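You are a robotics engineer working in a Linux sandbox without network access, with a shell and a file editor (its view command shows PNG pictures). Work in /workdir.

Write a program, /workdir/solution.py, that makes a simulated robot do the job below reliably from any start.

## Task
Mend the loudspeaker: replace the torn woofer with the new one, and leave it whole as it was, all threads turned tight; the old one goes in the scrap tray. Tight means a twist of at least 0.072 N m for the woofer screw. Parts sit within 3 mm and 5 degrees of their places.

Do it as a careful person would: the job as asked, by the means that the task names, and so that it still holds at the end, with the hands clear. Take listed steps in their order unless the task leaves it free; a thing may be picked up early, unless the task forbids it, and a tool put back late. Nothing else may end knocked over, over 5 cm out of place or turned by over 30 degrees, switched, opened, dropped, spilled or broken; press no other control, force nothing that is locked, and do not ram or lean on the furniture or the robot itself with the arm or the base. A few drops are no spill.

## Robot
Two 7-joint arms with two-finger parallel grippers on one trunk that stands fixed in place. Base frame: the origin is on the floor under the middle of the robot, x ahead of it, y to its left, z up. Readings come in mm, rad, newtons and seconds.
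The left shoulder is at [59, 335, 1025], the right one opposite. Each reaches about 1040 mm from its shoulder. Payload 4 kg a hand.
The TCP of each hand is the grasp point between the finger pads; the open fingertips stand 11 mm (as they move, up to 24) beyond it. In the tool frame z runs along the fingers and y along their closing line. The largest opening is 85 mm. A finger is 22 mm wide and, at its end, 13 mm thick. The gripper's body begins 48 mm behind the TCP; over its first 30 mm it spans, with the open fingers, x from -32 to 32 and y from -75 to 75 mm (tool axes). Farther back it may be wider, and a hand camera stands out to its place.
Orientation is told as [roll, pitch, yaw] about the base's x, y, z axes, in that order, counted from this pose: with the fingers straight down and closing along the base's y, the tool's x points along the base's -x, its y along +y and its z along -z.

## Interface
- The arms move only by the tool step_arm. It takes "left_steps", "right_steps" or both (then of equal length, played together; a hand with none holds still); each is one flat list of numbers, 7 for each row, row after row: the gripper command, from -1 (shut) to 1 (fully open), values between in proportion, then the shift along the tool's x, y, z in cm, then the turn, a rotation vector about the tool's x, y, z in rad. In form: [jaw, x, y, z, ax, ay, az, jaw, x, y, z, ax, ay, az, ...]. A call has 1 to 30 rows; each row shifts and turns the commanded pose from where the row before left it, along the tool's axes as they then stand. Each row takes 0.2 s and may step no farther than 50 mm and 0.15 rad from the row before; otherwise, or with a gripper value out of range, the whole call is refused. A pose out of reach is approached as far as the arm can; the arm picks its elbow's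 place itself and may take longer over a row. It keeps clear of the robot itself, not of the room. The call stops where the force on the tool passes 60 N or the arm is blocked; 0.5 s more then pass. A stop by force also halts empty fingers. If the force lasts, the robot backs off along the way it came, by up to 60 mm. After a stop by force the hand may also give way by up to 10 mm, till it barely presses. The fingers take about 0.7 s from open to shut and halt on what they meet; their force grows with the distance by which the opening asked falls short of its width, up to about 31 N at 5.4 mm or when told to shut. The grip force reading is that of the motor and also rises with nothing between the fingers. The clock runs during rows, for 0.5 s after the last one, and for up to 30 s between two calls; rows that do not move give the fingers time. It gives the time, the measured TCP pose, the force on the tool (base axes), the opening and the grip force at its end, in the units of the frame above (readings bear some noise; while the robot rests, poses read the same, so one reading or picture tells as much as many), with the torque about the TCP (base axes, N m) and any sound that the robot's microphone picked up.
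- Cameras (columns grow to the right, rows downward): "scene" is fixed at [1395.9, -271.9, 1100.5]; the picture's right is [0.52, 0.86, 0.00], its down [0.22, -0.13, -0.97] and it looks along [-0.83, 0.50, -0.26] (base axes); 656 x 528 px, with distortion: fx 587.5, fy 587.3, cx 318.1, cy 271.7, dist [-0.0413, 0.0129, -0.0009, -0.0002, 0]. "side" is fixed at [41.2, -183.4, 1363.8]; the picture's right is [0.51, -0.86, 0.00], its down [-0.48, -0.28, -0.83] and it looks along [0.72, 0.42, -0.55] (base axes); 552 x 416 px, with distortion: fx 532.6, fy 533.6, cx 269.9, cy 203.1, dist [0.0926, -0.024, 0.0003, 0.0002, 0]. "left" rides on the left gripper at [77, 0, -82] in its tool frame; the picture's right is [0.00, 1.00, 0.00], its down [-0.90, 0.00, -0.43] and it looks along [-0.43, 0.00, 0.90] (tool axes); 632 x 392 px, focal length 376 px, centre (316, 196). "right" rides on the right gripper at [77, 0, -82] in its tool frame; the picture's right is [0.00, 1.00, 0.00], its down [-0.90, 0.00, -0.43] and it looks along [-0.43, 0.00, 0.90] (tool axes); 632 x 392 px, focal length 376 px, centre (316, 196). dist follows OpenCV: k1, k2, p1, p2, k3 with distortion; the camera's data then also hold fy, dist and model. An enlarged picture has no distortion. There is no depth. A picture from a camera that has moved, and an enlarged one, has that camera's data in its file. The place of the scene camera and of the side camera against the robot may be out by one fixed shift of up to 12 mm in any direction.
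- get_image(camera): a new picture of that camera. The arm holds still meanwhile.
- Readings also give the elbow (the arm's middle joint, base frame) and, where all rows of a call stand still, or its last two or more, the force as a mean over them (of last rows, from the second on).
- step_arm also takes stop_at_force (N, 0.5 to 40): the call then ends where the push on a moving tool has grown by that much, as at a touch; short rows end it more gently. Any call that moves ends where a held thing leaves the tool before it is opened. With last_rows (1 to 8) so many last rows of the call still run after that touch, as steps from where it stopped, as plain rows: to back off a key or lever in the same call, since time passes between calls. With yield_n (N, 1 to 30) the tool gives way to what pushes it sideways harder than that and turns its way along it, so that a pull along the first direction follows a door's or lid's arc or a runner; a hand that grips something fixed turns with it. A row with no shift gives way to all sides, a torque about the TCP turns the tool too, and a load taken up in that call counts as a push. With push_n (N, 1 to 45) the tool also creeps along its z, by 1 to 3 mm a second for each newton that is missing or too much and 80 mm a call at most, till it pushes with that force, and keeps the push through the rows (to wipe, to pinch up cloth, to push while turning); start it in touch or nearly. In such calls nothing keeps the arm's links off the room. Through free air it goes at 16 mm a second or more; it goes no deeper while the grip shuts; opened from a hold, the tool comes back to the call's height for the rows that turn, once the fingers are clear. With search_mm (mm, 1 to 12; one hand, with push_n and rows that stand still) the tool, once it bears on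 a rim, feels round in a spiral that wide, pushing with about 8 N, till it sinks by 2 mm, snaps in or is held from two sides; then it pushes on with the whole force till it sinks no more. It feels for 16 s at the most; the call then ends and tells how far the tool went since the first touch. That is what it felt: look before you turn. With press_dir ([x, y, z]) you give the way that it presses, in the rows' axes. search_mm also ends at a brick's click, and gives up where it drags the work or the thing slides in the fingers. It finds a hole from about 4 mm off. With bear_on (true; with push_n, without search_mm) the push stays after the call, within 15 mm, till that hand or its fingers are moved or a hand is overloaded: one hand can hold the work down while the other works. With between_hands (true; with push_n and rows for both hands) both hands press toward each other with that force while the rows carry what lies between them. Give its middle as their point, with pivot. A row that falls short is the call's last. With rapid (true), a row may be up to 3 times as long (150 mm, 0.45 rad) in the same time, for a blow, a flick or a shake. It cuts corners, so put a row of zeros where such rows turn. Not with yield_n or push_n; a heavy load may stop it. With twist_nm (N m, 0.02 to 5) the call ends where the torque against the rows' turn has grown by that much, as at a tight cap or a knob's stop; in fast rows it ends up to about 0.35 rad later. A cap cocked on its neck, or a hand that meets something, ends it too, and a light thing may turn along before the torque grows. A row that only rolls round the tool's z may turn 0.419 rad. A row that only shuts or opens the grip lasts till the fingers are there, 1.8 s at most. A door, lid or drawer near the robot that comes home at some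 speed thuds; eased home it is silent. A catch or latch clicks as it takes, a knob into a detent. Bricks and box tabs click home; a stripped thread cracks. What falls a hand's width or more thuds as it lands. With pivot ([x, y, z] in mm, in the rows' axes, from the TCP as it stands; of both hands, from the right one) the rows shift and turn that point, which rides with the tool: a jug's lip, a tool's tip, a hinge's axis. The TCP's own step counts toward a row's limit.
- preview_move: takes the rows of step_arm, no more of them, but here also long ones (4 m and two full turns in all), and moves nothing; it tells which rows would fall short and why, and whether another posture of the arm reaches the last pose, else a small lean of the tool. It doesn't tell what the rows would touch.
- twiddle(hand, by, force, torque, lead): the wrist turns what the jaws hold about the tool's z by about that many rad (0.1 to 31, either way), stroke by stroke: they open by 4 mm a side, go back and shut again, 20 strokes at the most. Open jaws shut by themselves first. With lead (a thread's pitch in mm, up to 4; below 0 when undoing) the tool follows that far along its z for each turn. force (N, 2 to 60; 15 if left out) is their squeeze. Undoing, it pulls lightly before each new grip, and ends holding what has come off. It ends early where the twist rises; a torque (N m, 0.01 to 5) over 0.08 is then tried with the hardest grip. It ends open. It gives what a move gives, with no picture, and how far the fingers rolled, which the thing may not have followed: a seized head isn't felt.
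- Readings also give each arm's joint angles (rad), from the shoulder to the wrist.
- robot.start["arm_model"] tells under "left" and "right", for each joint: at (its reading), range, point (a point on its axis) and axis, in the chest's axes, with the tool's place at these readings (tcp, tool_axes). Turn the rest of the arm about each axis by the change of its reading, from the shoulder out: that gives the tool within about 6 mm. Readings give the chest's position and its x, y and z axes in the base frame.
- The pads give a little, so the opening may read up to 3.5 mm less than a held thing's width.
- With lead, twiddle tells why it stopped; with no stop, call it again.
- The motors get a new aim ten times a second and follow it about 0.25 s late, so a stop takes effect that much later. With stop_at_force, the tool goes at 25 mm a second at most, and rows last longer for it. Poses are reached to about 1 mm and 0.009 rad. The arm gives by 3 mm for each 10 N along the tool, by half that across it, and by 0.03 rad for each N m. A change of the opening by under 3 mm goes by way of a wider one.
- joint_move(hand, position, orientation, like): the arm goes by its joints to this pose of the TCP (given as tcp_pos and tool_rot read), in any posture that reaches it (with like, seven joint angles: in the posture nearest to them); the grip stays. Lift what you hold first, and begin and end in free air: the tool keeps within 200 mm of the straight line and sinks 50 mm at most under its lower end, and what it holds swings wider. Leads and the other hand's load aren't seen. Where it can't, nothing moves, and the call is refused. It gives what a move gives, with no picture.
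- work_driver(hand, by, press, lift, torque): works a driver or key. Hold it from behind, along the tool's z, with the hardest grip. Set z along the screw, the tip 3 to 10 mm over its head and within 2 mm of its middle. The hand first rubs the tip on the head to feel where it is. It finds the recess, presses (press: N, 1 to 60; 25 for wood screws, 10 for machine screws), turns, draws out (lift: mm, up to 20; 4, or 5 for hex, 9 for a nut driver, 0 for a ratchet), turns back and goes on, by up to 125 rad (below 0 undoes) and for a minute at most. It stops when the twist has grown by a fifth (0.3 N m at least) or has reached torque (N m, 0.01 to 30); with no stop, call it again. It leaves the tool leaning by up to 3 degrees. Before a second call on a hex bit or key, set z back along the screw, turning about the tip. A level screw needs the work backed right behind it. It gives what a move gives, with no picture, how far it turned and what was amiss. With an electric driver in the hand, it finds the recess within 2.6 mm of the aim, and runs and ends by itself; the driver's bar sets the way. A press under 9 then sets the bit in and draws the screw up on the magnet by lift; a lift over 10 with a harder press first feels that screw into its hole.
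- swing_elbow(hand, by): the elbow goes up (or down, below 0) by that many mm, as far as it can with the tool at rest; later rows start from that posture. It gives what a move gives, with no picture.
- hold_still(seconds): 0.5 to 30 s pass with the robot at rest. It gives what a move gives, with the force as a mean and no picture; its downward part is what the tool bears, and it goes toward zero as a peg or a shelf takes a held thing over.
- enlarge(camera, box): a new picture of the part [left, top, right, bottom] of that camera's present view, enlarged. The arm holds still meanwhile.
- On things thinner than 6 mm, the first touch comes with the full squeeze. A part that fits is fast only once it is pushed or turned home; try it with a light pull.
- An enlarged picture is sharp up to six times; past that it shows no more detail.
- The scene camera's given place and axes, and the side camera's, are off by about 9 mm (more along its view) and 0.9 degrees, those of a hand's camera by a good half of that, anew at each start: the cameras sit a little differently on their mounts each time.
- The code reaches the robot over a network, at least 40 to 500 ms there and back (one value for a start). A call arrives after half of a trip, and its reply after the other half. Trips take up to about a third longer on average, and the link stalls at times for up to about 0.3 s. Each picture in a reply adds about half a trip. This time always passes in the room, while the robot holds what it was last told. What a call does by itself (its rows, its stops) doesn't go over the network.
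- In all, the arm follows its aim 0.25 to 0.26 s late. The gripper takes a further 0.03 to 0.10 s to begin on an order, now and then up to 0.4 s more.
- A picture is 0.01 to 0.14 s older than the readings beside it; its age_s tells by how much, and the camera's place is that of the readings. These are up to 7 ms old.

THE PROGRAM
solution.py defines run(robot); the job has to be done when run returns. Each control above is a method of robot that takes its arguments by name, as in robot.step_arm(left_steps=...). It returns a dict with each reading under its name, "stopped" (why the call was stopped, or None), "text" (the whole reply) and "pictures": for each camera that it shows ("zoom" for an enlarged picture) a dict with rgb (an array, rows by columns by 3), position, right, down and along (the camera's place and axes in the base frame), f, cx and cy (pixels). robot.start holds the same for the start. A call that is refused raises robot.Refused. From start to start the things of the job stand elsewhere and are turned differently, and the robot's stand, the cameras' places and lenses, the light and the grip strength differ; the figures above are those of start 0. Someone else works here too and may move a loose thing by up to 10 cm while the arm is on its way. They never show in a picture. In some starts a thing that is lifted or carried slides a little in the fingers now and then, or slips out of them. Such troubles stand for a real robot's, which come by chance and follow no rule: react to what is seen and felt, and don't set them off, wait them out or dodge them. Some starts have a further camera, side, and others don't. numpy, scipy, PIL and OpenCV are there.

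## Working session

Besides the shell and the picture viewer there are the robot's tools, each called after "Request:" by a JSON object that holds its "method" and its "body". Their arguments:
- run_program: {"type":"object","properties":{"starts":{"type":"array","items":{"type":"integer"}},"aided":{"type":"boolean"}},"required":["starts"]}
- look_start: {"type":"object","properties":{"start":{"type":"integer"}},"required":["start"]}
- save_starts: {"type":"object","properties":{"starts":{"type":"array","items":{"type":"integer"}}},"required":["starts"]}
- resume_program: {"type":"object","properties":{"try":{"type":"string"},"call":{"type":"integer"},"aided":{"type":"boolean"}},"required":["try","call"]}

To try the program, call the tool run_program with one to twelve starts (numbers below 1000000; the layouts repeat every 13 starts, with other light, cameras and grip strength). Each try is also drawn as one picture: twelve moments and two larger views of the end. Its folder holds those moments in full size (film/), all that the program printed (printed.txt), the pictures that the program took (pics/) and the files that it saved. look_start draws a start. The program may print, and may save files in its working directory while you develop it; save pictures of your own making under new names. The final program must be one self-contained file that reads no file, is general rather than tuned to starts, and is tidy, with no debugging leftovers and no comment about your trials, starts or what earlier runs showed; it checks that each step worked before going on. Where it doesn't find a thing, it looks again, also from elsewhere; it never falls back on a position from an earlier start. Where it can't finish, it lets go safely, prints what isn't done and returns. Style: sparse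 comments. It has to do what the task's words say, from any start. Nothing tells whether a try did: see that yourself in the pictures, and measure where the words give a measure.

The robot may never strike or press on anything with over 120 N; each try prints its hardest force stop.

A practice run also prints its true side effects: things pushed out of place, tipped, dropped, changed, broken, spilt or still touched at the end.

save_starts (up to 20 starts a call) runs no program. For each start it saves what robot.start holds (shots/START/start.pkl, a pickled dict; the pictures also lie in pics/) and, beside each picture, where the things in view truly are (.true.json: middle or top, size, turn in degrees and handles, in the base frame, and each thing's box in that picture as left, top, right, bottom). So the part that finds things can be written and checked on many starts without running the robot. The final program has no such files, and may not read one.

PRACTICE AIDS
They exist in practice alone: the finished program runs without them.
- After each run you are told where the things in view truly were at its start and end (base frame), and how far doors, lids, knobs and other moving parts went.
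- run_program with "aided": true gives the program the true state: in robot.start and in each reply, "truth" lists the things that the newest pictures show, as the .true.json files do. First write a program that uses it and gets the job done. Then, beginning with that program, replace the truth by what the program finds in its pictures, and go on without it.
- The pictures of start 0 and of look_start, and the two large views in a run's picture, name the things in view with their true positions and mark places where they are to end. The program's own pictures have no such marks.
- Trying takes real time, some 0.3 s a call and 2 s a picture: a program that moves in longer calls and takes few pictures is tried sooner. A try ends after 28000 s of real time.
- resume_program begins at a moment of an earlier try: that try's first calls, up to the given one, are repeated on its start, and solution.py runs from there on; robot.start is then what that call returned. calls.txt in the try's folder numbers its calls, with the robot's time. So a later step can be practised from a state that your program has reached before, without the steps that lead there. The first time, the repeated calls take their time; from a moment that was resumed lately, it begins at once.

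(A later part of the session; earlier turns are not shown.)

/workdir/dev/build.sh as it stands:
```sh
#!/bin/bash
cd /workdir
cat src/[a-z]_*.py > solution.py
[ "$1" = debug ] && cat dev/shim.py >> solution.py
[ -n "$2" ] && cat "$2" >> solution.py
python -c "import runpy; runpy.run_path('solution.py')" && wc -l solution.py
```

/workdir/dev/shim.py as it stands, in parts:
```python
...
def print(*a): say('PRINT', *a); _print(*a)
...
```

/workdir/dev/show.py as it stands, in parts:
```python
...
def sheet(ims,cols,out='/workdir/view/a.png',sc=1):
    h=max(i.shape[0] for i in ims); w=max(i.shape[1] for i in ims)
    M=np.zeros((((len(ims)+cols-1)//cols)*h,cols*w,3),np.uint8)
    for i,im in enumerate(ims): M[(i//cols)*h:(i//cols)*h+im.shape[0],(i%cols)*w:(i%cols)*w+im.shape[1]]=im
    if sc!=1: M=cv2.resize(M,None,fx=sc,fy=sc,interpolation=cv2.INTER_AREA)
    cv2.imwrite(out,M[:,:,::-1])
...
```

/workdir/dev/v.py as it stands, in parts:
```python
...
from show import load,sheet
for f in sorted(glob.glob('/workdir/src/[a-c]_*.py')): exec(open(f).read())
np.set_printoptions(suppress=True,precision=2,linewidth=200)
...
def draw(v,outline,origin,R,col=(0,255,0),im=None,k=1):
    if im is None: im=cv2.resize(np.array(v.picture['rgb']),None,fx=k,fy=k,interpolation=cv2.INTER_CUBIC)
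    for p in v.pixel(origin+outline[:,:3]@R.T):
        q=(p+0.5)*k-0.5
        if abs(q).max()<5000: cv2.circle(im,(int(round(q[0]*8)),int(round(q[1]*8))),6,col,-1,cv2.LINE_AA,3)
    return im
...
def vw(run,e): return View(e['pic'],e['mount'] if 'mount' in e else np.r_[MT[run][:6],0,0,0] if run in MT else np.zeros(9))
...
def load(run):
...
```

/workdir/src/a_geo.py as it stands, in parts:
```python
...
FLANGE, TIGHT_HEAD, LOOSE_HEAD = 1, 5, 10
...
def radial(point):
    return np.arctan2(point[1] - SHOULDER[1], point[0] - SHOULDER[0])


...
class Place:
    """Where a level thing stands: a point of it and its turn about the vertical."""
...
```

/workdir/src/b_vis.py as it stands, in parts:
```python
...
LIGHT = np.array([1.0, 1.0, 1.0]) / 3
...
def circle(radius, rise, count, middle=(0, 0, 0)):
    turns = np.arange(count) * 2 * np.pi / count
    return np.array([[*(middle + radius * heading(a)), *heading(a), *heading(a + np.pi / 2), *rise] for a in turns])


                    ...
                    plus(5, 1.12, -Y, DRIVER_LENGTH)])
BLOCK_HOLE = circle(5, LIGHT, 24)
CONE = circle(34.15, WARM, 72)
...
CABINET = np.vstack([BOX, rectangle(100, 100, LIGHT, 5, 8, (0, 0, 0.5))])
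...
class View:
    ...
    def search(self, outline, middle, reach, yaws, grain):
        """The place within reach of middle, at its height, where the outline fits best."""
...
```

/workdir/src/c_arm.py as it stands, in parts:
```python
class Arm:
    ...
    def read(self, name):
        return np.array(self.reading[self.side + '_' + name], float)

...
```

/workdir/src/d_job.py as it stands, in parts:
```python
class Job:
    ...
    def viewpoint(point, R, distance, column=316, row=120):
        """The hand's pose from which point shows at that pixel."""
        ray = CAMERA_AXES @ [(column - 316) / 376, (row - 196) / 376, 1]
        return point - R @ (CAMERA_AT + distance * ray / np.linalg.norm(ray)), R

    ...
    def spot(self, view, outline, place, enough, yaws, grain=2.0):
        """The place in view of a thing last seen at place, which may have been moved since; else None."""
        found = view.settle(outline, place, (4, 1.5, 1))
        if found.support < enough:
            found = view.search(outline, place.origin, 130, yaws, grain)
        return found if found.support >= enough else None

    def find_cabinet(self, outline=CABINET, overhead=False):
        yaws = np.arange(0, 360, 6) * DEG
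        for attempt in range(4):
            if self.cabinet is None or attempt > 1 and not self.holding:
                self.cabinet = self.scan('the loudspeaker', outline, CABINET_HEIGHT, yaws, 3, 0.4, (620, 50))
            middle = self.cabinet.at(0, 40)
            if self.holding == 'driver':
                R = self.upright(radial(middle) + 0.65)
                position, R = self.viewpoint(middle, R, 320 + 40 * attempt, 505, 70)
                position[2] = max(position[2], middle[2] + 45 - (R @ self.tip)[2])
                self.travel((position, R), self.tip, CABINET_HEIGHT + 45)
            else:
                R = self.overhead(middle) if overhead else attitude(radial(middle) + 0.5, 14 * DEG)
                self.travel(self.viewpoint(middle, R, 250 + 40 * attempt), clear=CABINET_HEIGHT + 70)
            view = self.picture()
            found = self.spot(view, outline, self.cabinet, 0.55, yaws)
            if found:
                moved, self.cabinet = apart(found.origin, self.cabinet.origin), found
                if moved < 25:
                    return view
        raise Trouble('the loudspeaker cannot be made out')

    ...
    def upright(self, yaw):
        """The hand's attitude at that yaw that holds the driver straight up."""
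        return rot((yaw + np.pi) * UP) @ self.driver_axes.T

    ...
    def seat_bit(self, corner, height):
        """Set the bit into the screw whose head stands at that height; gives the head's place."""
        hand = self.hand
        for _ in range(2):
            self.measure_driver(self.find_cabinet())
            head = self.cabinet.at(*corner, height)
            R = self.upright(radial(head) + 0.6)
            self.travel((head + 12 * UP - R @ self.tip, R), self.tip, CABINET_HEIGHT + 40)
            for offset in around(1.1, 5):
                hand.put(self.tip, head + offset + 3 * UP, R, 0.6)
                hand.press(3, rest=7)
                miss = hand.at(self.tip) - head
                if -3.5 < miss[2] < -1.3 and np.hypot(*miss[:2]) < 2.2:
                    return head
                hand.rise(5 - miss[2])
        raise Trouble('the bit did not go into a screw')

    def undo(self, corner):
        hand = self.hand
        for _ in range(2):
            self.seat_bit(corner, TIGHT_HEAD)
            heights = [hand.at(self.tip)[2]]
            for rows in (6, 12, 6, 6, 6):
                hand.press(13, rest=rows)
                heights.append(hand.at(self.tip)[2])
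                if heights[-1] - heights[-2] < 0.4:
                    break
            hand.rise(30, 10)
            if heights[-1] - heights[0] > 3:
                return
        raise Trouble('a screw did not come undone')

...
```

Request:
{"method": "run_program", "body": {"starts": [0,1], "aided": true}}

```text
start 0: the program ran to its end; ended at 77 s after 45 calls; force stops 0; side effects: speaker tools power is still touched; picture: runs/020_start0/film.png
truly, at the start (base frame, mm): spare loudspeaker middle [666.0, 184.0, 806.0], turned 2.0 degrees; new woofer middle [462.0, 99.0, 773.0], turned -99.0 degrees; woofer screw middle [630.0, 104.0, 867.0], turned 2.0 degrees; woofer screw middle [627.0, 182.0, 867.0], turned 2.0 degrees; woofer screw middle [708.0, 106.0, 867.0], turned 2.0 degrees; woofer screw middle [705.0, 184.0, 867.0], turned 2.0 degrees; torn woofer middle [667.0, 144.0, 853.0], turned 2.0 degrees; scrap tray top [885.0, 125.0, 744.0], turned 0.0 degrees; electric cross screwdriver middle [426.0, 289.0, 899.0], turned -8.0 degrees; cross screwdriver middle [509.0, 276.0, 841.0], turned -8.0 degrees; way bar (green end pushed in: it drives in; red: o middle [427.0, 293.0, 848.0], slid to -5.0 (shut -5.0, open 5.0); electric cross screwdriver shaft middle [426.0, 288.0, 795.0], turned to -0.0 degrees (shut 0.0, open 360.0); tool block middle [468.0, 282.0, 775.0], turned -8.0 degrees
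truly, at the end (base frame, mm): spare loudspeaker middle [666.0, 184.0, 806.0], turned 2.0 degrees; new woofer middle [462.0, 99.0, 773.0], turned -99.0 degrees; woofer screw middle [630.0, 104.0, 867.0], turned 2.0 degrees; woofer screw middle [627.0, 182.0, 867.0], turned 2.0 degrees; woofer screw middle [708.0, 106.0, 867.0], turned 2.0 degrees; woofer screw middle [705.0, 184.0, 867.0], turned 2.0 degrees; torn woofer middle [667.0, 144.0, 853.0], turned 2.0 degrees; scrap tray top [885.0, 125.0, 744.0], turned 0.0 degrees; electric cross screwdriver middle [656.0, -12.0, 1086.0], turned -157.0 degrees; way bar (green end pushed in: it drives in; red: o middle [661.0, -16.0, 1035.0], slid to -5.0 (shut -5.0, open 5.0); electric cross screwdriver shaft middle [662.0, -10.0, 982.0], turned to -0.0 degrees (shut 0.0, open 360.0); cross screwdriver middle [509.0, 276.0, 841.0], turned -8.0 degrees
truly, parts that move: way bar (green end pushed in: it drives in; red: o slides from -5 (shut) to 5 (open) mm: -5 at the start, -5 to -5 on the way, -5 at the end; electric cross screwdriver shaft turns from 0 (shut) to 360 (open) degrees: -0 at the start, -0 to -0 on the way, -0 at the end
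not done: the left arm did not get there: out of reach

start 1: the program ran to its end; ended at 210 s after 134 calls; force stops 0; side effects: speaker tools power is still touched; picture: runs/020_start1/film.png
truly, at the start (base frame, mm): spare loudspeaker middle [634.0, 93.0, 806.0], turned 2.0 degrees; new woofer middle [437.0, -4.0, 773.0], turned 90.0 degrees; woofer screw middle [597.0, 13.0, 867.0], turned 2.0 degrees; woofer screw middle [595.0, 91.0, 867.0], turned 2.0 degrees; woofer screw middle [675.0, 15.0, 867.0], turned 2.0 degrees; woofer screw middle [673.0, 93.0, 867.0], turned 2.0 degrees; torn woofer middle [635.0, 53.0, 853.0], turned 2.0 degrees; scrap tray top [835.0, 25.0, 744.0], turned 0.0 degrees; cross screwdriver middle [445.0, 238.0, 841.0], turned 5.0 degrees; electric cross screwdriver middle [362.0, 232.0, 899.0], turned 5.0 degrees; way bar (green end pushed in: it drives in; red: o middle [361.0, 237.0, 848.0], slid to -5.0 (shut -5.0, open 5.0); electric cross screwdriver shaft middle [362.0, 231.0, 795.0], turned to -0.0 degrees (shut 0.0, open 360.0); tool block middle [404.0, 235.0, 775.0], turned 5.0 degrees; leaflet middle [816.0, 370.0, 873.0], turned -6.0 degrees
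truly, at the end (base frame, mm): spare loudspeaker middle [634.0, 93.0, 806.0], turned 2.0 degrees; new woofer middle [437.0, -4.0, 773.0], turned 90.0 degrees; woofer screw middle [597.0, 13.0, 872.0], turned -139.0 degrees; woofer screw middle [595.0, 91.0, 872.0], turned -94.0 degrees; woofer screw middle [675.0, 15.0, 872.0], turned -81.0 degrees; woofer screw middle [673.0, 93.0, 872.0], turned 26.0 degrees; torn woofer middle [635.0, 53.0, 853.0], turned 2.0 degrees; scrap tray top [835.0, 25.0, 744.0], turned 0.0 degrees; electric cross screwdriver middle [437.0, 93.0, 1023.0], turned 5.0 degrees; way bar (green end pushed in: it drives in; red: o middle [437.0, 98.0, 972.0], slid to -5.0 (shut -5.0, open 5.0); electric cross screwdriver shaft middle [437.0, 93.0, 919.0], turned to 16285.1 degrees (shut 0.0, open 360.0); cross screwdriver middle [445.0, 239.0, 841.0], turned 5.0 degrees; tool block middle [404.0, 235.0, 775.0], turned 5.0 degrees
truly, parts that move: way bar (green end pushed in: it drives in; red: o slides from -5 (shut) to 5 (open) mm: -5 at the start, -5 to -5 on the way, -5 at the end; electric cross screwdriver shaft turns from 0 (shut) to 360 (open) degrees: -0 at the start, -0 to 16285.1 on the way, 16285.1 at the end
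not done: the driver could not be put back
```

```bash
cd /workdir && cut -c1-260 runs/020_start0/log.txt; echo; cut -c1-230 runs/020_start1/log.txt | sed -n '38,400p'
```

```text
  1 3 get_ready r 11  [ 298.8 -431.  1149.5] F [ 0.2 -0.6  0.1] Tz -0.02 w 85.1 
  2 4 get_ready l 2  [ 445.6  309.9 1131.1] F [ 0.1  0.1 -0.2] Tz 0.0 w 85.2 
  3 7 get_ready l 0 {'hand': 'left', 'position': [430.0, 130.0, 1150.0], 'orientation': [0.0, 0.0, 0.3], 'like': [0.5, 0.3, 0, 1.3, 0, 1.5, 2.3]} [ 429.7  129.6 1149.8] F [0.4 0.  0.7] Tz -0.02 w 85.2 
  4 8 calibrate/find_driver/scan l 6  [ 448.6  228.3 1167.7] F [-0.2 -0.1  0.5] Tz 0.01 w 85.2 
  5 get_image calibrate/find_driver/scan
# search CROSS [415.78 293.52 966.25] -7.1 sup 1.00
  6 11 calibrate l 4  [ 443.2  300.9 1161. ] F [-0.8 -1.  -0.6] Tz -0.04 w 85.2 
  7 enlarge calibrate
# search CROSS [416.57 292.81 966.25] -6.9 sup 1.00
  8 12 calibrate l 4  [ 425.8  296.9 1059. ] F [ 0.5  0.3 -0.4] Tz 0.0 w 85.2 
  9 enlarge calibrate
# search CROSS [416.41 293.14 966.25] -6.7 sup 1.00
  10 15 calibrate l 6  [ 521.9  234.9 1038.8] F [-0.4  0.1  0.7] Tz -0.02 w 85.2 
  11 enlarge calibrate
# search CROSS [416.64 292.48 966.25] 82.9 sup 1.00
  12 17 calibrate l 9  [ 375.8  356.6 1164.7] F [ 0.  -0.5 -0.2] Tz 0.02 w 85.2 
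  13 enlarge calibrate
# search CROSS [417.36 287.13 966.25] -6.8 sup 1.00
  14 20 calibrate l 8  [ 331.7  298.3 1060.9] F [-0.7 -0.3 -0.2] Tz -0.03 w 85.2 
  15 enlarge calibrate
# search CROSS [419.57 281.19 966.25] -6.7 sup 1.00
  16 22 calibrate l 6  [ 417.2  287.8 1137.8] F [0.4 1.3 0. ] Tz 0.01 w 85.2 
  17 enlarge calibrate
# search CROSS [421.05 278.94 966.25] 83.1 sup 1.00
  18 25 calibrate l 12  [ 430.4  368.4 1150.9] F [-0.2 -0.2 -0.2] Tz -0.03 w 85.2 
  19 enlarge calibrate
# search CROSS [433.09 281.11 966.25] 82.8 sup 1.00
  20 28 calibrate l 10  [ 372.4  286.3 1058.3] F [-0.8 -0.1  0.2] Tz -0.01 w 85.2 
  21 enlarge calibrate
# search CROSS [434.25 285.1  966.25] 83.1 sup 1.00
  22 30 calibrate l 5  [ 392.   210.8 1112.3] F [-0.2 -0.2 -0.7] Tz -0.05 w 85.2 
  23 enlarge calibrate
# search CROSS [435.03 283.89 966.25] 83.1 sup 1.00
# mount [ -5.85   5.7   -0.42 -11.33  -3.94  11.21   0.04  -0.38   0.11] table 740.28 [426.45 288.73 810.28] -7.130715610132456
  24 37 find_cabinet/scan l 28  [ 557.2   54.6 1139.9] F [ 0.2 -0.2  0.5] Tz 0.02 w 85.2 
  25 get_image find_cabinet/scan
# search CABINET [667.24 143.58 870.28] 1.9 sup 0.66
  26 41 find_cabinet l 8  [ 643.9  179.3 1030.9] F [ 0.6 -0.5  1. ] Tz 0.01 w 85.2 
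  27 get_image find_cabinet
#    settle CABINET [667.17 143.77 870.28] 1.9 sup 0.68
# cabinet [667.17 143.77 870.28] 1.88 sup 0.68 err [-0.22 -0.25  0.28] 2.0 screws [([-38.5, -38.5, -3.3], 0), ([-38.9, 39.5, -3.3], 0), ([39.6, -39.1, -3.3], 0), ([39.1, 39.0, -3.3], 0)]
  28 47 take_driver l 28  [426.  288.5 993.7] F [-0.3 -0.7  0.1] Tz 0.04 w 70.6 
  29 get_image take_driver
#    free DRIVER [425.81 286.88 745.18] sup 0.95
  30 49 take_driver l 2  [426.1 288.2 988.2] F [ 1.3 -0.5 -0.1] Tz -0.01 w 70.6 
  31 51 take_driver l 8 {'stop_at_force': 5} [426.1 288.5 953.8] F [-0.5 -0.5 -0.6] Tz 0.0 w 70.6 
  32 52 take_driver l 2  [425.9 288.5 952. ] F [0.6 0.4 0.2] Tz 0.01 w 70.6 
#    put miss [-0.28  0.07 -0.17]
  33 54 take_driver l 5  [425.9 288.5 952.1] F [-0.6  0.2  0.4] Tz 0.02 w 41.9 
  34 56 take_driver l 9  [ 426.2  288.5 1046.4] F [ 0.   0.2 -3.7] Tz -0.02 w 41.9 
  35 get_image take_driver
#    free DRIVER [425.69 287.52 840.09] sup 1.00
# driver [ 83.55   0.65 188.68] [-0.4  -0.   -0.91] err [-0.31  0.52  0.09]
  36 61 take_driver l 18  [ 339.3    0.6 1085.4] F [-1.3 -0.1 -2.5] Tz -0.01 w 41.9 
# dock [425.93 287.36 810.28] -7.564802177302258
  37 get_image set_way/green_shows
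#    free DRIVER [338.89  -0.2  878.56] sup 0.95
# driver [ 83.81   0.74 188.87] [-0.41 -0.   -0.91] err [-0.11 -0.2  -0.44]
  38 65 undo/seat_bit/find_cabinet l 15  [ 678.8   40.4 1122.6] F [ 0.3  0.7 -3.8] Tz 0.0 w 41.9 
  39 get_image undo/seat_bit/find_cabinet
#    settle CABINET [667.16 143.39 870.28] 1.8 sup 0.45
# search CABINET [667.15 143.38 870.28] 1.8 sup 0.45
  40 68 undo/seat_bit/find_cabinet l 4  [ 669.5   16.6 1122.1] F [ 0.  -0.2 -4.4] Tz -0.01 w 41.9 
  41 get_image undo/seat_bit/find_cabinet
#    settle CABINET [667.15 143.11 870.28] 1.8 sup 0.48
# search CABINET [667.16 143.12 870.28] 1.8 sup 0.48
  42 72 undo/seat_bit/find_cabinet l 4  [ 658.6   -6.6 1136.3] F [ 0.7  0.1 -3.2] Tz 0.03 w 41.9 
  43 get_image undo/seat_bit/find_cabinet
#    settle CABINET [667.27 143.11 870.28] 1.8 sup 0.51
# search CABINET [667.28 143.11 870.28] 1.8 sup 0.51
  44 76 undo/seat_bit/find_cabinet l 5  [ 655.8  -10.9 1141.8] F [ 0.8 -0.1 -3.3] Tz -0.01 w 41.9 !! ['left hand out of reach, approached as far as the arm can: row 2 (row 2: joint 4 at its end (1 is at the shoulder); short by 12.0 mm and 0.0 rad)']
  45 77 undo/seat_bit/find_cabinet l 2  [ 653.8  -12.1 1144.4] F [-0.8 -0.3 -2.7] Tz -0.02 w 41.9 !! ['left hand out of reach, approached as far as the arm can: row 1 (row 1: joint 4 at its end (1 is at the shoulder); short by 30.0 mm and 0.017 rad)']
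PRINT not done: the left arm did not get there: out of reach

  26 39 find_cabinet l 7  [ 608.4   88.3 1029.7] F [-1.3  0.   0.1] Tz 0.0 w 85.2 
  27 get_image find_cabinet
#    settle CABINET [634.78  53.23 870.02] 1.5 sup 0.70
# cabinet [634.78  53.23 870.02] 1.53 sup 0.70 err [-0.62  0.21  0.02] 2.0 screws [([-38.8, -39.2, -3.0], 0), ([-38.8, 38.8, -3.0], 0), ([39.2, -39.3, -3.0], 0), ([39.3, 38.7, -3.0], 0)]
  28 46 take_driver l 30  [362.6 233.8 995.9] F [-0.3  0.1 -0.2] Tz -0.01 w 70.3 
  29 46 take_driver l 1  [362.7 233.6 995.8] F [-0.2 -0.9  0. ] Tz 0.01 w 70.3 
  30 get_image take_driver
#    free DRIVER [361.23 230.85 745.23] sup 0.95
  31 48 take_driver l 2  [360.7 231.3 987.9] F [ 0.5 -0.1 -0.6] Tz -0.02 w 70.3 
  32 50 take_driver l 8 {'stop_at_force': 5} [361.3 230.3 952.7] F [-0.8  0.5  0. ] Tz -0.03 w 70.3 
  33 51 take_driver l 2  [361.3 231.7 951.2] F [ 0.1  0.9 -0.6] Tz 0.01 w 70.3 
#    put miss [ 0.26 -0.45 -1.03]
  34 53 take_driver l 5  [361.2 231.7 951.2] F [-0.3  0.3  0.5] Tz 0.01 w 42.0 
  35 55 take_driver l 9  [ 360.9  231.3 1044. ] F [-0.2  0.4 -3.5] Tz -0.01 w 42.0 
  36 get_image take_driver
#    free DRIVER [360.88 231.01 838.39] sup 0.96
# driver [ 83.23  -0.23 187.91] [-0.4   0.   -0.92] err [-0.12  0.01 -0.61]
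  37 60 take_driver l 20  [ 341.3    0.8 1083.8] F [ 0.2  0.7 -3.7] Tz -0.03 w 42.0 
# dock [361.17 231.25 810.02] 5.237586572403852
  38 get_image set_way/green_shows
#    free DRIVER [341.24   0.54 877.6 ] sup 0.95
# driver [ 83.44  -0.24 188.12] [-0.41  0.   -0.91] err [ 0.24  0.54 -0.4 ]
  39 64 undo/seat_bit/find_cabinet l 17  [ 624.2  -52.7 1120.7] F [ 0.  -0.9 -2.7] Tz -0.05 w 42.0 
  40 get_image undo/seat_bit/find_cabinet
#    settle CABINET [634.65  53.07 870.02] 1.4 sup 0.47
# search CABINET [634.65  53.07 870.02] 1.4 sup 0.47
  41 68 undo/seat_bit/find_cabinet l 4  [ 610.9  -72.3 1121.5] F [ 0.9  0.  -3.1] Tz 0.0 w 42.0 
  42 get_image undo/seat_bit/find_cabinet
#    settle CABINET [634.69  53.19 870.02] 1.4 sup 0.49
# search CABINET [634.69  53.19 870.02] 1.4 sup 0.49
  43 71 undo/seat_bit/find_cabinet l 4  [ 598.5  -94.9 1137. ] F [-0.5  0.2 -3.2] Tz 0.0 w 42.0 
  44 get_image undo/seat_bit/find_cabinet
#    settle CABINET [634.7   52.65 870.02] 1.6 sup 0.56
# cabinet [634.7   52.65 870.02] 1.56 sup 0.56 err [-0.69 -0.37  0.02] 2.0 screws [([-38.8, -38.6, -3.0], 0), ([-38.6, 39.4, -3.0], 0), ([39.3, -38.7, -3.0], 0), ([39.4, 39.3, -3.0], 0)]
#    free DRIVER [598.61 -94.88 931.31] sup 0.95
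# driver [ 83.32  -0.22 187.96] [-0.4   0.   -0.91] err [-0.39  0.12 -0.69]
  45 74 undo/seat_bit l 8  [ 594.2   90.2 1093.6] F [-0.3  0.2 -2.7] Tz -0.01 w 42.0 
  46 75 undo/seat_bit l 2  [ 595.8   90.  1083.4] F [-0.4  0.7 -3.5] Tz 0.02 w 42.0 
  47 76 undo/seat_bit l 2  [ 595.    90.1 1084.7] F [-0.2 -0.7 -4.4] Tz -0.03 w 42.0 
  48 77 undo/seat_bit l 2  [ 595.2   90.1 1082.3] F [-0.1  1.  -2.9] Tz -0.03 w 42.0 
  49 78 undo/seat_bit l 2  [ 594.4   91.2 1083.5] F [-0.1  0.3 -2.7] Tz -0.02 w 42.0 
#    put miss [-0.67  0.33 -0.12]
  50 80 undo/seat_bit l 7 {'push_n': 3} [ 594.4   90.3 1078.2] F [0.6 1.2 0.2] Tz -0.01 w 42.0 
#    tip [0.43 0.36 2.58]
  51 82 undo l 6 {'push_n': 13} [ 594.3   90.2 1078.1] F [-0.3  0.8 10.7] Tz 0.0 w 42.0 
#    tip [0.97 0.16 2.49]
  52 83 undo l 4  [ 592.9   91.9 1099.1] F [ 0.7  0.2 -3.4] Tz 0.01 w 42.0 
  53 85 undo/seat_bit/find_cabinet l 7  [ 625.5  -53.  1121.3] F [ 0.3 -0.2 -2.6] Tz 0.01 w 42.0 
  54 get_image undo/seat_bit/find_cabinet
#    settle CABINET [634.75  52.95 870.02] 1.4 sup 0.48
# search CABINET [634.74  52.96 870.02] 1.4 sup 0.48
  55 89 undo/seat_bit/find_cabinet l 4  [ 614.1  -74.4 1120.8] F [ 0.3  0.1 -2.8] Tz -0.04 w 42.0 
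  56 get_image undo/seat_bit/find_cabinet
#    settle CABINET [634.77  52.94 870.02] 1.4 sup 0.49
# search CABINET [634.8   52.94 870.02] 1.5 sup 0.49
  57 92 undo/seat_bit/find_cabinet l 4  [ 596.5  -95.6 1136.2] F [-0.4  0.1 -3.5] Tz -0.02 w 42.0 
  58 get_image undo/seat_bit/find_cabinet
#    settle CABINET [635.05  52.94 870.02] 1.6 sup 0.57
# cabinet [635.05  52.94 870.02] 1.56 sup 0.57 err [-0.35 -0.09  0.02] 2.0 screws [([-39.1, -38.9, -3.0], 0), ([-39.0, 39.1, -2.0], 0), ([38.9, -39.0, -3.0], 0), ([39.0, 39.0, -3.0], 0)]
#    free DRIVER [596.94 -95.84 930.34] sup 0.95
# driver [ 83.73   0.04 187.91] [-0.41  0.   -0.91] err [-0.06  0.16 -0.67]
  59 95 undo/seat_bit l 8  [ 595.    92.9 1093.4] F [ 0.3  0.8 -3.2] Tz 0.0 w 42.0 
  60 96 undo/seat_bit l 2  [ 594.5   91.3 1082.5] F [ 0.  -0.5 -2.5] Tz -0.01 w 42.0 
  61 97 undo/seat_bit l 2  [ 595.9   91.9 1082.4] F [ 0.2  0.2 -3.5] Tz 0.01 w 42.0 
  62 98 undo/seat_bit l 2  [ 595.1   90.7 1083.2] F [ 0.  -0.4 -2.9] Tz 0.02 w 42.0 
#    put miss [-0.34 -0.2  -0.54]
  63 100 undo/seat_bit l 7 {'push_n': 3} [ 595.4   90.4 1078.7] F [-0.3  0.6  2. ] Tz 0.0 w 42.0 
#    tip [0.62 0.55 2.97]
  64 101 undo l 6 {'push_n': 13} [ 594.6   90.2 1080.2] F [ 0.   1.5 11.7] Tz -0.04 w 42.0 
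#    tip [0.42 0.47 4.47]
  65 104 undo l 12 {'push_n': 13} [ 594.4   90.2 1082.2] F [-0.1  1.2 10.5] Tz -0.01 w 42.0 
#    tip [0.28 0.1  6.47]
  66 106 undo l 6 {'push_n': 13} [ 594.4   90.2 1082.2] F [ 0.3  1.  10.5] Tz -0.02 w 42.0 
#    tip [0.28 0.1  6.47]
  67 108 undo l 4  [ 595.1   90.8 1102.2] F [-0.5 -0.7 -3.3] Tz -0.01 w 42.0 
  68 110 undo/seat_bit/find_cabinet l 7  [ 625.9  -52.1 1121. ] F [-0.1  0.1 -2.7] Tz 0.0 w 42.0 
  69 get_image undo/seat_bit/find_cabinet
#    settle CABINET [634.79  52.74 870.02] 1.4 sup 0.47
# search CABINET [634.8   52.74 870.02] 1.4 sup 0.47
  70 113 undo/seat_bit/find_cabinet l 4  [ 611.7  -73.5 1120.5] F [ 0.1 -0.4 -3.4] Tz -0.01 w 42.0 
  71 get_image undo/seat_bit/find_cabinet
#    settle CABINET [634.83  53.01 870.02] 1.5 sup 0.49
# search CABINET [634.82  53.01 870.02] 1.4 sup 0.50
  72 116 undo/seat_bit/find_cabinet l 4  [ 598.   -94.  1137.1] F [-0.1  0.6 -2.8] Tz -0.01 w 42.0 
  73 get_image undo/seat_bit/find_cabinet
#    settle CABINET [634.68  52.73 870.02] 1.5 sup 0.56
# cabinet [634.68  52.73 870.02] 1.50 sup 0.56 err [-0.72 -0.3   0.02] 2.0 screws [([-38.7, -38.7, -3.0], 0), ([-38.7, 39.3, 2.0], 0), ([39.3, -38.8, -3.0], 0), ([39.4, 39.3, -3.0], 0)]
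#    free DRIVER [598.27 -93.65 931.78] sup 0.95
# driver [ 83.7    0.15 187.88] [-0.41 -0.   -0.91] err [ 0.27  0.35 -0.22]
  74 119 undo/seat_bit l 7  [ 672.5   14.6 1091.7] F [-0.7 -0.1 -4.4] Tz 0.01 w 42.0 
  75 120 undo/seat_bit l 2  [ 675.4   14.7 1085.1] F [ 0.9  0.2 -2.9] Tz -0.04 w 42.0 
  76 121 undo/seat_bit l 2  [ 675.8   14.5 1084.8] F [-0.1  0.4 -3.8] Tz -0.03 w 42.0 
  77 122 undo/seat_bit l 2  [ 674.9   14.5 1084. ] F [ 0.6 -0.4 -2.8] Tz 0.03 w 42.0 
#    put miss [-0.28  0.21  0.3 ]
  78 124 undo/seat_bit l 7 {'push_n': 3} [ 675.    14.9 1078.1] F [1.3 0.4 1. ] Tz -0.01 w 42.0 
#    tip [0.45 0.67 2.4 ]
  79 126 undo l 6 {'push_n': 13} [ 674.3   15.3 1078.2] F [ 0.9  0.3 11.6] Tz -0.02 w 42.0 
#    tip [0.62 0.8  2.5 ]
  80 127 undo l 4  [ 674.9   15.1 1096.9] F [-0.3 -0.5 -3. ] Tz 0.0 w 42.0 
  81 129 undo/seat_bit/find_cabinet l 6  [ 621.9  -52.2 1124. ] F [-0.3  0.8 -3.1] Tz 0.0 w 42.0 
  82 get_image undo/seat_bit/find_cabinet
#    settle CABINET [634.7   52.94 870.02] 1.4 sup 0.46
# search CABINET [634.7   52.94 870.02] 1.4 sup 0.47
  83 132 undo/seat_bit/find_cabinet l 4  [ 611.8  -73.8 1121.8] F [-0.4 -0.4 -3.1] Tz 0.01 w 42.0 
  84 get_image undo/seat_bit/find_cabinet
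#    settle CABINET [634.6   53.13 870.02] 1.3 sup 0.50
# search CABINET [634.61  53.13 870.02] 1.3 sup 0.51
  85 136 undo/seat_bit/find_cabinet l 4  [ 598.6  -94.7 1135.7] F [-0.8  0.4 -3.4] Tz -0.02 w 42.0 
  86 get_image undo/seat_bit/find_cabinet
#    settle CABINET [635.06  52.9  870.02] 1.5 sup 0.55
# cabinet [635.06  52.9  870.02] 1.49 sup 0.55 err [-0.33 -0.13  0.02] 2.0 screws [([-39.1, -38.9, -3.0], 0), ([-39.1, 39.1, 2.0], 0), ([38.9, -38.9, -1.0], 0), ([39.0, 39.1, -3.0], 0)]
#    free DRIVER [599.99 -94.21 930.26] sup 0.94
# driver [ 83.72   0.18 187.78] [-0.41 -0.   -0.91] err [-0.01 -0.21  0.26]
  87 138 undo/seat_bit l 7  [ 675.4   16.9 1090.6] F [-0.2  0.7 -3.1] Tz 0.03 w 42.0 
  88 139 undo/seat_bit l 2  [ 675.5   13.3 1083.7] F [ 0.   0.7 -3.5] Tz -0.03 w 42.0 
  89 140 undo/seat_bit l 2  [ 675.4   13.2 1083. ] F [ 0.4 -0.4 -2.6] Tz -0.02 w 42.0 
  90 141 undo/seat_bit l 2  [ 676.1   14.9 1083.4] F [-0.9  0.1 -2.3] Tz -0.01 w 42.0 
  91 142 undo/seat_bit l 2  [ 676.2   15.  1083.9] F [-0.8 -1.  -2.7] Tz -0.01 w 42.0 
#    put miss [0.99 0.62 0.28]
  92 144 undo/seat_bit l 7 {'push_n': 3} [ 675.6   14.6 1078.9] F [-0.3  1.2  0.9] Tz -0.01 w 42.0 
#    tip [-0.01  0.17  3.28]
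  93 146 undo l 6 {'push_n': 13} [ 674.4   15.1 1080.4] F [-0.5 -0.2 11.7] Tz -0.02 w 42.0 
#    tip [-0.11  0.05  4.78]
  94 149 undo l 12 {'push_n': 13} [ 675.    15.4 1082. ] F [-0.7  0.1 10.5] Tz -0.03 w 42.0 
#    tip [0.91 0.37 6.38]
  95 151 undo l 6 {'push_n': 13} [ 675.4   15.2 1082. ] F [-0.8  0.4  9.4] Tz 0.01 w 42.0 
#    tip [0.86 0.5  6.38]
  96 152 undo l 4  [ 675.8   14.4 1100.5] F [ 1.   0.  -2.6] Tz 0.01 w 42.0 
  97 154 undo/seat_bit/find_cabinet l 6  [ 623.   -52.9 1123. ] F [ 0.2  0.2 -4.9] Tz 0.01 w 42.0 
  98 get_image undo/seat_bit/find_cabinet
#    settle CABINET [634.96  52.95 870.02] 1.5 sup 0.47
# search CABINET [634.97  52.95 870.02] 1.4 sup 0.46
  99 158 undo/seat_bit/find_cabinet l 4  [ 611.1  -72.2 1119.7] F [ 0.1 -0.4 -3.8] Tz 0.0 w 42.0 
  100 get_image undo/seat_bit/find_cabinet
#    settle CABINET [634.69  52.8  870.02] 1.5 sup 0.49
# search CABINET [634.69  52.8  870.02] 1.4 sup 0.49
  101 161 undo/seat_bit/find_cabinet l 4  [ 597.2  -93.3 1136.1] F [-1.   0.2 -2.7] Tz 0.0 w 42.0 
  102 get_image undo/seat_bit/find_cabinet
#    settle CABINET [634.9   52.8  870.02] 1.5 sup 0.57
# cabinet [634.9   52.8  870.02] 1.49 sup 0.57 err [-0.49 -0.23  0.02] 2.0 screws [([-38.9, -38.8, -3.0], 0), ([-38.9, 39.2, 2.0], 0), ([39.1, -38.8, 2.0], 0), ([39.1, 39.2, -3.0], 0)]
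#    free DRIVER [596.59 -93.29 930.56] sup 0.95
# driver [ 84.26   0.38 187.72] [-0.41 -0.   -0.91] err [-0.41 -0.29 -0.45]
  103 164 undo/seat_bit l 9  [ 673.9   93.7 1092.2] F [ 0.2 -0.3 -4. ] Tz 0.01 w 42.0 
  104 165 undo/seat_bit l 2  [ 673.6   93.3 1084.5] F [-0.1  0.7 -3.4] Tz -0.05 w 42.0 
#    put miss [-0.26  0.29  0.73]
  105 166 undo/seat_bit l 7 {'push_n': 3} [ 673.6   93.5 1078.2] F [0.  0.6 1.1] Tz 0.02 w 42.0 
#    tip [-0.32  0.86  2.43]
  106 168 undo l 6 {'push_n': 13} [ 672.6   93.2 1079.5] F [-0.8  0.1 10.6] Tz -0.01 w 42.0 
#    tip [-0.28  0.6   3.72]
  107 171 undo l 12 {'push_n': 13} [ 673.1   93.5 1082.9] F [-0.6  1.  11.1] Tz 0.02 w 42.0 
#    tip [0.23 0.89 7.12]
  108 173 undo l 6 {'push_n': 13} [ 673.    93.5 1082.9] F [0.1 0.  9.6] Tz -0.02 w 42.0 
#    tip [0.13 0.89 7.12]
  109 174 undo l 4  [ 674.1   93.5 1103.7] F [ 0.2 -0.6 -2.5] Tz -0.01 w 42.0 
  110 176 undo/seat_bit/find_cabinet l 7  [ 624.8  -48.  1121.9] F [-0.2  0.3 -3.2] Tz -0.01 w 42.0 
  111 get_image undo/seat_bit/find_cabinet
#    settle CABINET [634.7   53.02 870.02] 1.4 sup 0.46
# search CABINET [634.7   53.02 870.02] 1.4 sup 0.46
  112 180 undo/seat_bit/find_cabinet l 4  [ 609.2  -73.6 1119.2] F [-0.2 -0.5 -1.8] Tz 0.03 w 42.0 
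  113 get_image undo/seat_bit/find_cabinet
#    settle CABINET [634.9   53.05 870.02] 1.5 sup 0.51
# search CABINET [634.89  53.05 870.02] 1.5 sup 0.51
  114 183 undo/seat_bit/find_cabinet l 4  [ 594.8  -95.2 1135.6] F [-0.6  0.2 -3.1] Tz -0.02 w 42.0 
  115 get_image undo/seat_bit/find_cabinet
#    settle CABINET [634.87  52.57 870.02] 1.6 sup 0.58
# cabinet [634.87  52.57 870.02] 1.55 sup 0.58 err [-0.53 -0.46  0.02] 2.0 screws [([-38.9, -38.5, -3.0], 0), ([-38.8, 39.5, 2.0], 0), ([39.1, -38.6, 2.0], 0), ([39.2, 39.4, 2.0], 0)]
#    free DRIVER [594.29 -95.61 930.07] sup 0.95
# driver [ 84.4    0.37 187.65] [-0.41 -0.   -0.91] err [ 0.29 -0.61 -0.93]
  116 185 undo/seat_bit l 6  [ 596.7    8.6 1091.2] F [ 0.4  0.8 -3. ] Tz 0.01 w 42.0 
  117 186 undo/seat_bit l 2  [ 596.9   12.4 1084.5] F [ 0.4  0.5 -3.2] Tz -0.01 w 42.0 
  118 187 undo/seat_bit l 2  [ 596.9   13.1 1083.9] F [ 0.1 -0.5 -3.3] Tz 0.01 w 42.0 
  119 188 undo/seat_bit l 2  [ 597.2   12.8 1083.8] F [ 0.5 -0.1 -3.3] Tz 0.06 w 42.0 
#    put miss [-0.45 -0.34  0.02]
  120 190 undo/seat_bit l 7 {'push_n': 3} [ 597.1   12.6 1078.3] F [-0.1  2.   1.6] Tz 0.03 w 42.0 
#    tip [0.01 0.81 2.52]
  121 192 undo l 6 {'push_n': 13} [ 596.3   12.8 1079.5] F [-0.6  1.9 11.1] Tz 0.02 w 42.0 
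#    tip [0.05 0.69 3.72]
  122 195 undo l 12 {'push_n': 13} [ 596.6   13.  1082.8] F [0.5 1.8 8.9] Tz 0.0 w 42.0 
#    tip [0.56 0.88 7.02]
  123 197 undo l 6 {'push_n': 13} [ 596.5   13.  1082.8] F [-0.7  2.   9.6] Tz -0.01 w 42.0 
#    tip [0.46 0.89 7.02]
  124 198 undo l 4  [ 596.1   12.  1104.2] F [-0.8  0.  -3.2] Tz -0.02 w 42.0 
  125 202 stow_driver l 18  [ 341.4    1.7 1085.2] F [ 0.1 -0.2 -2.7] Tz -0.02 w 42.0 
  126 207 stow_driver l 19  [ 410.7  112.9 1054.8] F [ 0.4 -0.3 -3.4] Tz 0.02 w 42.0 
  127 get_image stow_driver
#    free DRIVER [411.76 113.14 849.08] sup 0.95
# driver [ 84.32   0.35 187.48] [-0.41 -0.   -0.91] err [-0.24  0.14 -0.92]
  128 enlarge stow_driver
# search BLOCK_HOLE [361.48 231.   810.02] -1.2 sup 0.54
  129 208 stow_driver l 3  [ 424.   102.5 1055.5] F [ 0.2  0.3 -2.6] Tz 0.0 w 42.0 
  130 get_image stow_driver
#    free DRIVER [424.91 102.68 849.96] sup 0.95
# driver [ 84.3    0.35 187.48] [-0.41 -0.   -0.91] err [-0.09  0.68 -0.04]
  131 enlarge stow_driver
# search BLOCK_HOLE [361.63 230.91 810.02] -360.1 sup 0.46
  132 210 stow_driver l 3  [ 436.7   93.4 1074.8] F [ 0.3  0.3 -3.6] Tz -0.01 w 42.0 
  133 get_image stow_driver
#    free DRIVER [437.37  93.24 869.55] sup 0.95
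# driver [ 84.33   0.34 187.49] [-0.41 -0.   -0.91] err [ 0.37  0.24 -0.45]
  134 enlarge stow_driver
# search BLOCK_HOLE [361.03 231.04 810.02] -2.4 sup 0.54
PRINT not done: the driver could not be put back
```

```bash
cd /workdir && cat > /tmp/a.py <<'E'
exec(open('/workdir/dev/v.py').read())
L=load('020_start1'); by={e['n']:e for e in L}
ims=[]
for n in (40,44):
    e=by[n]; v=vw('',e); c=Place(*e['cabinet']); ims.append(draw(v,CABINET,c.origin,c.R,k=1))
for n in (127,128):
    e=by[n]; v=vw('',e); ims.append(draw(v,BLOCK_HOLE,np.array([361.4,231,810]),np.eye(3),k=1))
print([i.shape for i in ims])
sheet(ims)
E
python /tmp/a.py; sed -n 1,40p dev/show.py
```

```text
[(392, 632, 3), (392, 632, 3), (392, 632, 3), (392, 632, 3)]
import pickle,sys,cv2,numpy as np
def load(run): return pickle.load(open(f'/workdir/runs/{run}/data.pkl','rb'))
def sheet(ims,cols,out='/workdir/view/a.png',sc=1):
    h=max(i.shape[0] for i in ims); w=max(i.shape[1] for i in ims)
    M=np.zeros((((len(ims)+cols-1)//cols)*h,cols*w,3),np.uint8)
    for i,im in enumerate(ims): M[(i//cols)*h:(i//cols)*h+im.shape[0],(i%cols)*w:(i%cols)*w+im.shape[1]]=im
    if sc!=1: M=cv2.resize(M,None,fx=sc,fy=sc,interpolation=cv2.INTER_AREA)
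    cv2.imwrite(out,M[:,:,::-1])
if __name__=='__main__':
    ims=[]
    for run in sys.argv[1].split(','):
        L=load(run)
        for tag in sys.argv[2].split(','):
            ims+= [e['pic']['rgb'] for e in L if e['tag']==tag][:1]
    sheet(ims,int(sys.argv[3]),sc=float(sys.argv[4]) if len(sys.argv)>4 else 1)Traceback (most recent call last):
  File "/tmp/a.py", line 9, in <module>
    sheet(ims)
    ~~~~~^^^^^
TypeError: sheet() missing 1 required positional argument: 'cols'
```

View /workdir/view/a.png

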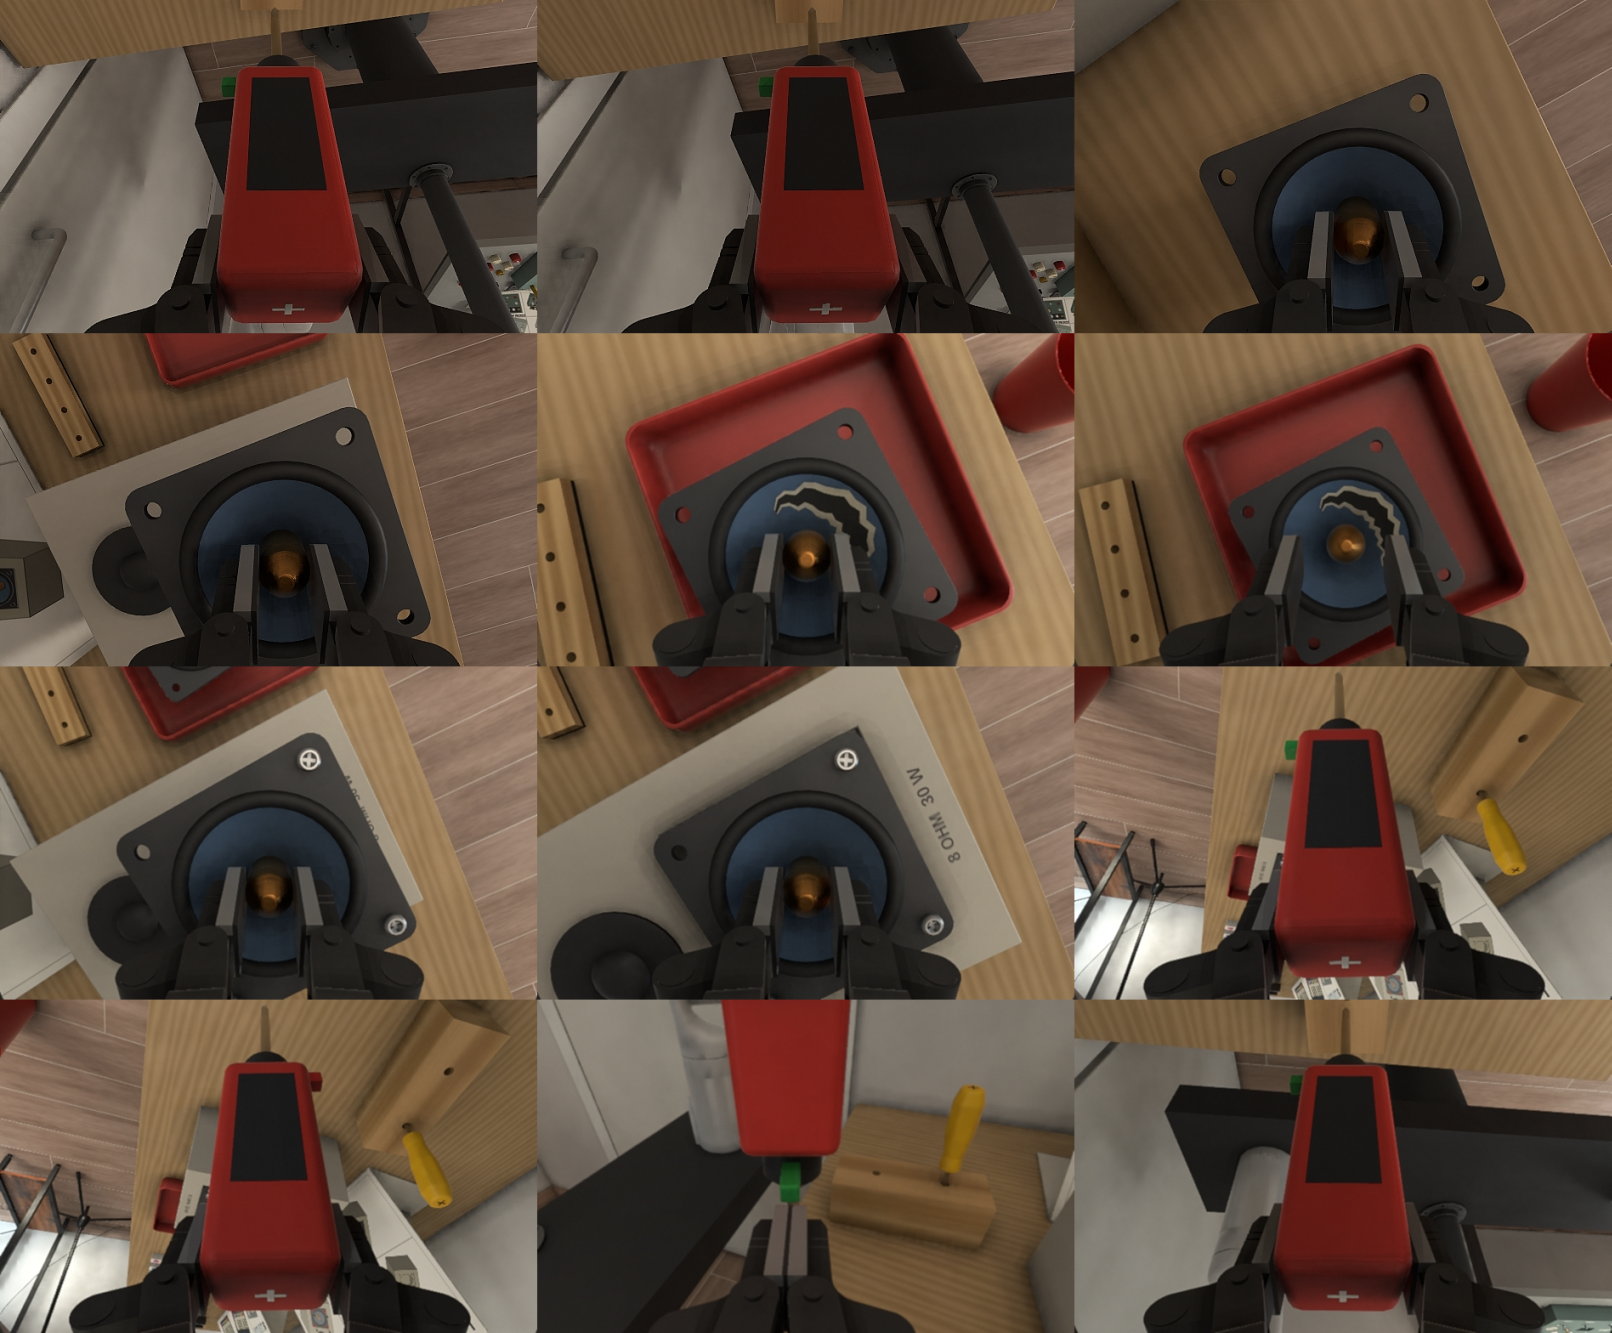

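```bash
cd /workdir && sed -i 's/sheet(ims)/sheet(ims,2)/' /tmp/a.py && python /tmp/a.py
```

```text
[(392, 632, 3), (392, 632, 3), (392, 632, 3), (392, 632, 3)]
```

View /workdir/view/a.png

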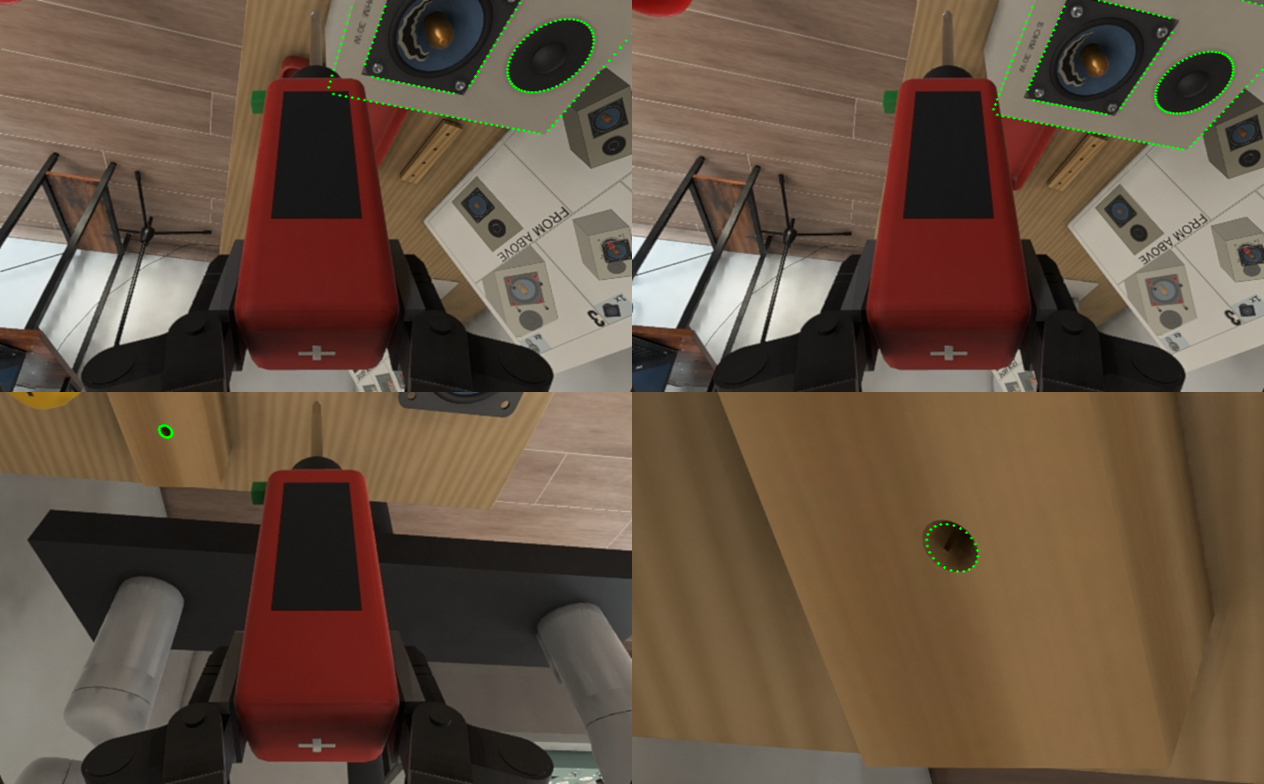

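```bash
cd /workdir && cat > /tmp/a.py <<'E'
exec(open('/workdir/dev/v.py').read())
L=load('020_start1'); by={e['n']:e for e in L}
for n in (128,131,134):
    e=by[n]; v=vw('',e)
    for r in (5,5.2,5.4,5.6,5.8):
        p=v.search(circle(r,LIGHT,24),np.array([361.4,231,810.02]),10,[0],0.5); print(n,r,p.origin,p.support)
E
python /tmp/a.py
```

```text
128 5 [362.16 231.64 810.02] 0.5
128 5.2 [361.9  231.5  810.02] 0.9166666666666666
128 5.4 [361.75 231.4  810.02] 1.0
128 5.6 [361.75 231.39 810.02] 1.0
128 5.8 [361.76 231.4  810.02] 0.5
131 5 [361.24 231.65 810.02] 0.5
131 5.2 [361.41 231.5  810.02] 0.7916666666666666
131 5.4 [361.64 231.36 810.02] 1.0
131 5.6 [361.62 231.37 810.02] 1.0
131 5.8 [361.84 231.5  810.02] 0.5833333333333334
134 5 [361.75 231.71 810.02] 0.5833333333333334
134 5.2 [361.49 231.51 810.02] 0.9166666666666666
134 5.4 [361.36 231.42 810.02] 1.0
134 5.6 [361.35 231.4  810.02] 1.0
134 5.8 [361.33 231.37 810.02] 0.5833333333333334
```

```bash
cd /workdir && python - <<'E'
import re
def sub(f,a,b):
    s=open(f).read(); assert s.count(a)==1,(a,s.count(a)); open(f,'w').write(s.replace(a,b))
sub('src/b_vis.py','circle(5, LIGHT, 24)','circle(5.5, LIGHT, 24)')
sub('src/d_job.py','''R = self.upright(radial(middle) + 0.65)
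                position, R = self.viewpoint(middle, R, 320 + 40 * attempt, 505, 70)''','''R = self.upright(radial(middle) + 0.4 + 0.1 * attempt)
                position, R = self.viewpoint(middle, R, 340, 505, 100)''')
sub('src/d_job.py','found = self.spot(view, outline, self.cabinet, 0.55, yaws)','found = self.spot(view, outline, self.cabinet, 0.4, yaws)')
sub('src/d_job.py','for rows in (6, 12, 6, 6, 6):','for rows in (20, 6, 6, 6):')
sub('src/d_job.py','''        for _ in range(2):
            self.seat_bit(corner, TIGHT_HEAD)
            heights''','''        for _ in range(2):
            self.seat_bit(corner, TIGHT_HEAD)
            heights''')
E
cat > dev/sub.py <<'E'
def sub(f,a,b):
    f='/workdir/src/'+f+'.py'; s=open(f).read(); assert s.count(a)==1,(a,s.count(a)); open(f,'w').write(s.replace(a,b))
E
dev/build.sh debug
```

```text
947 solution.py
```

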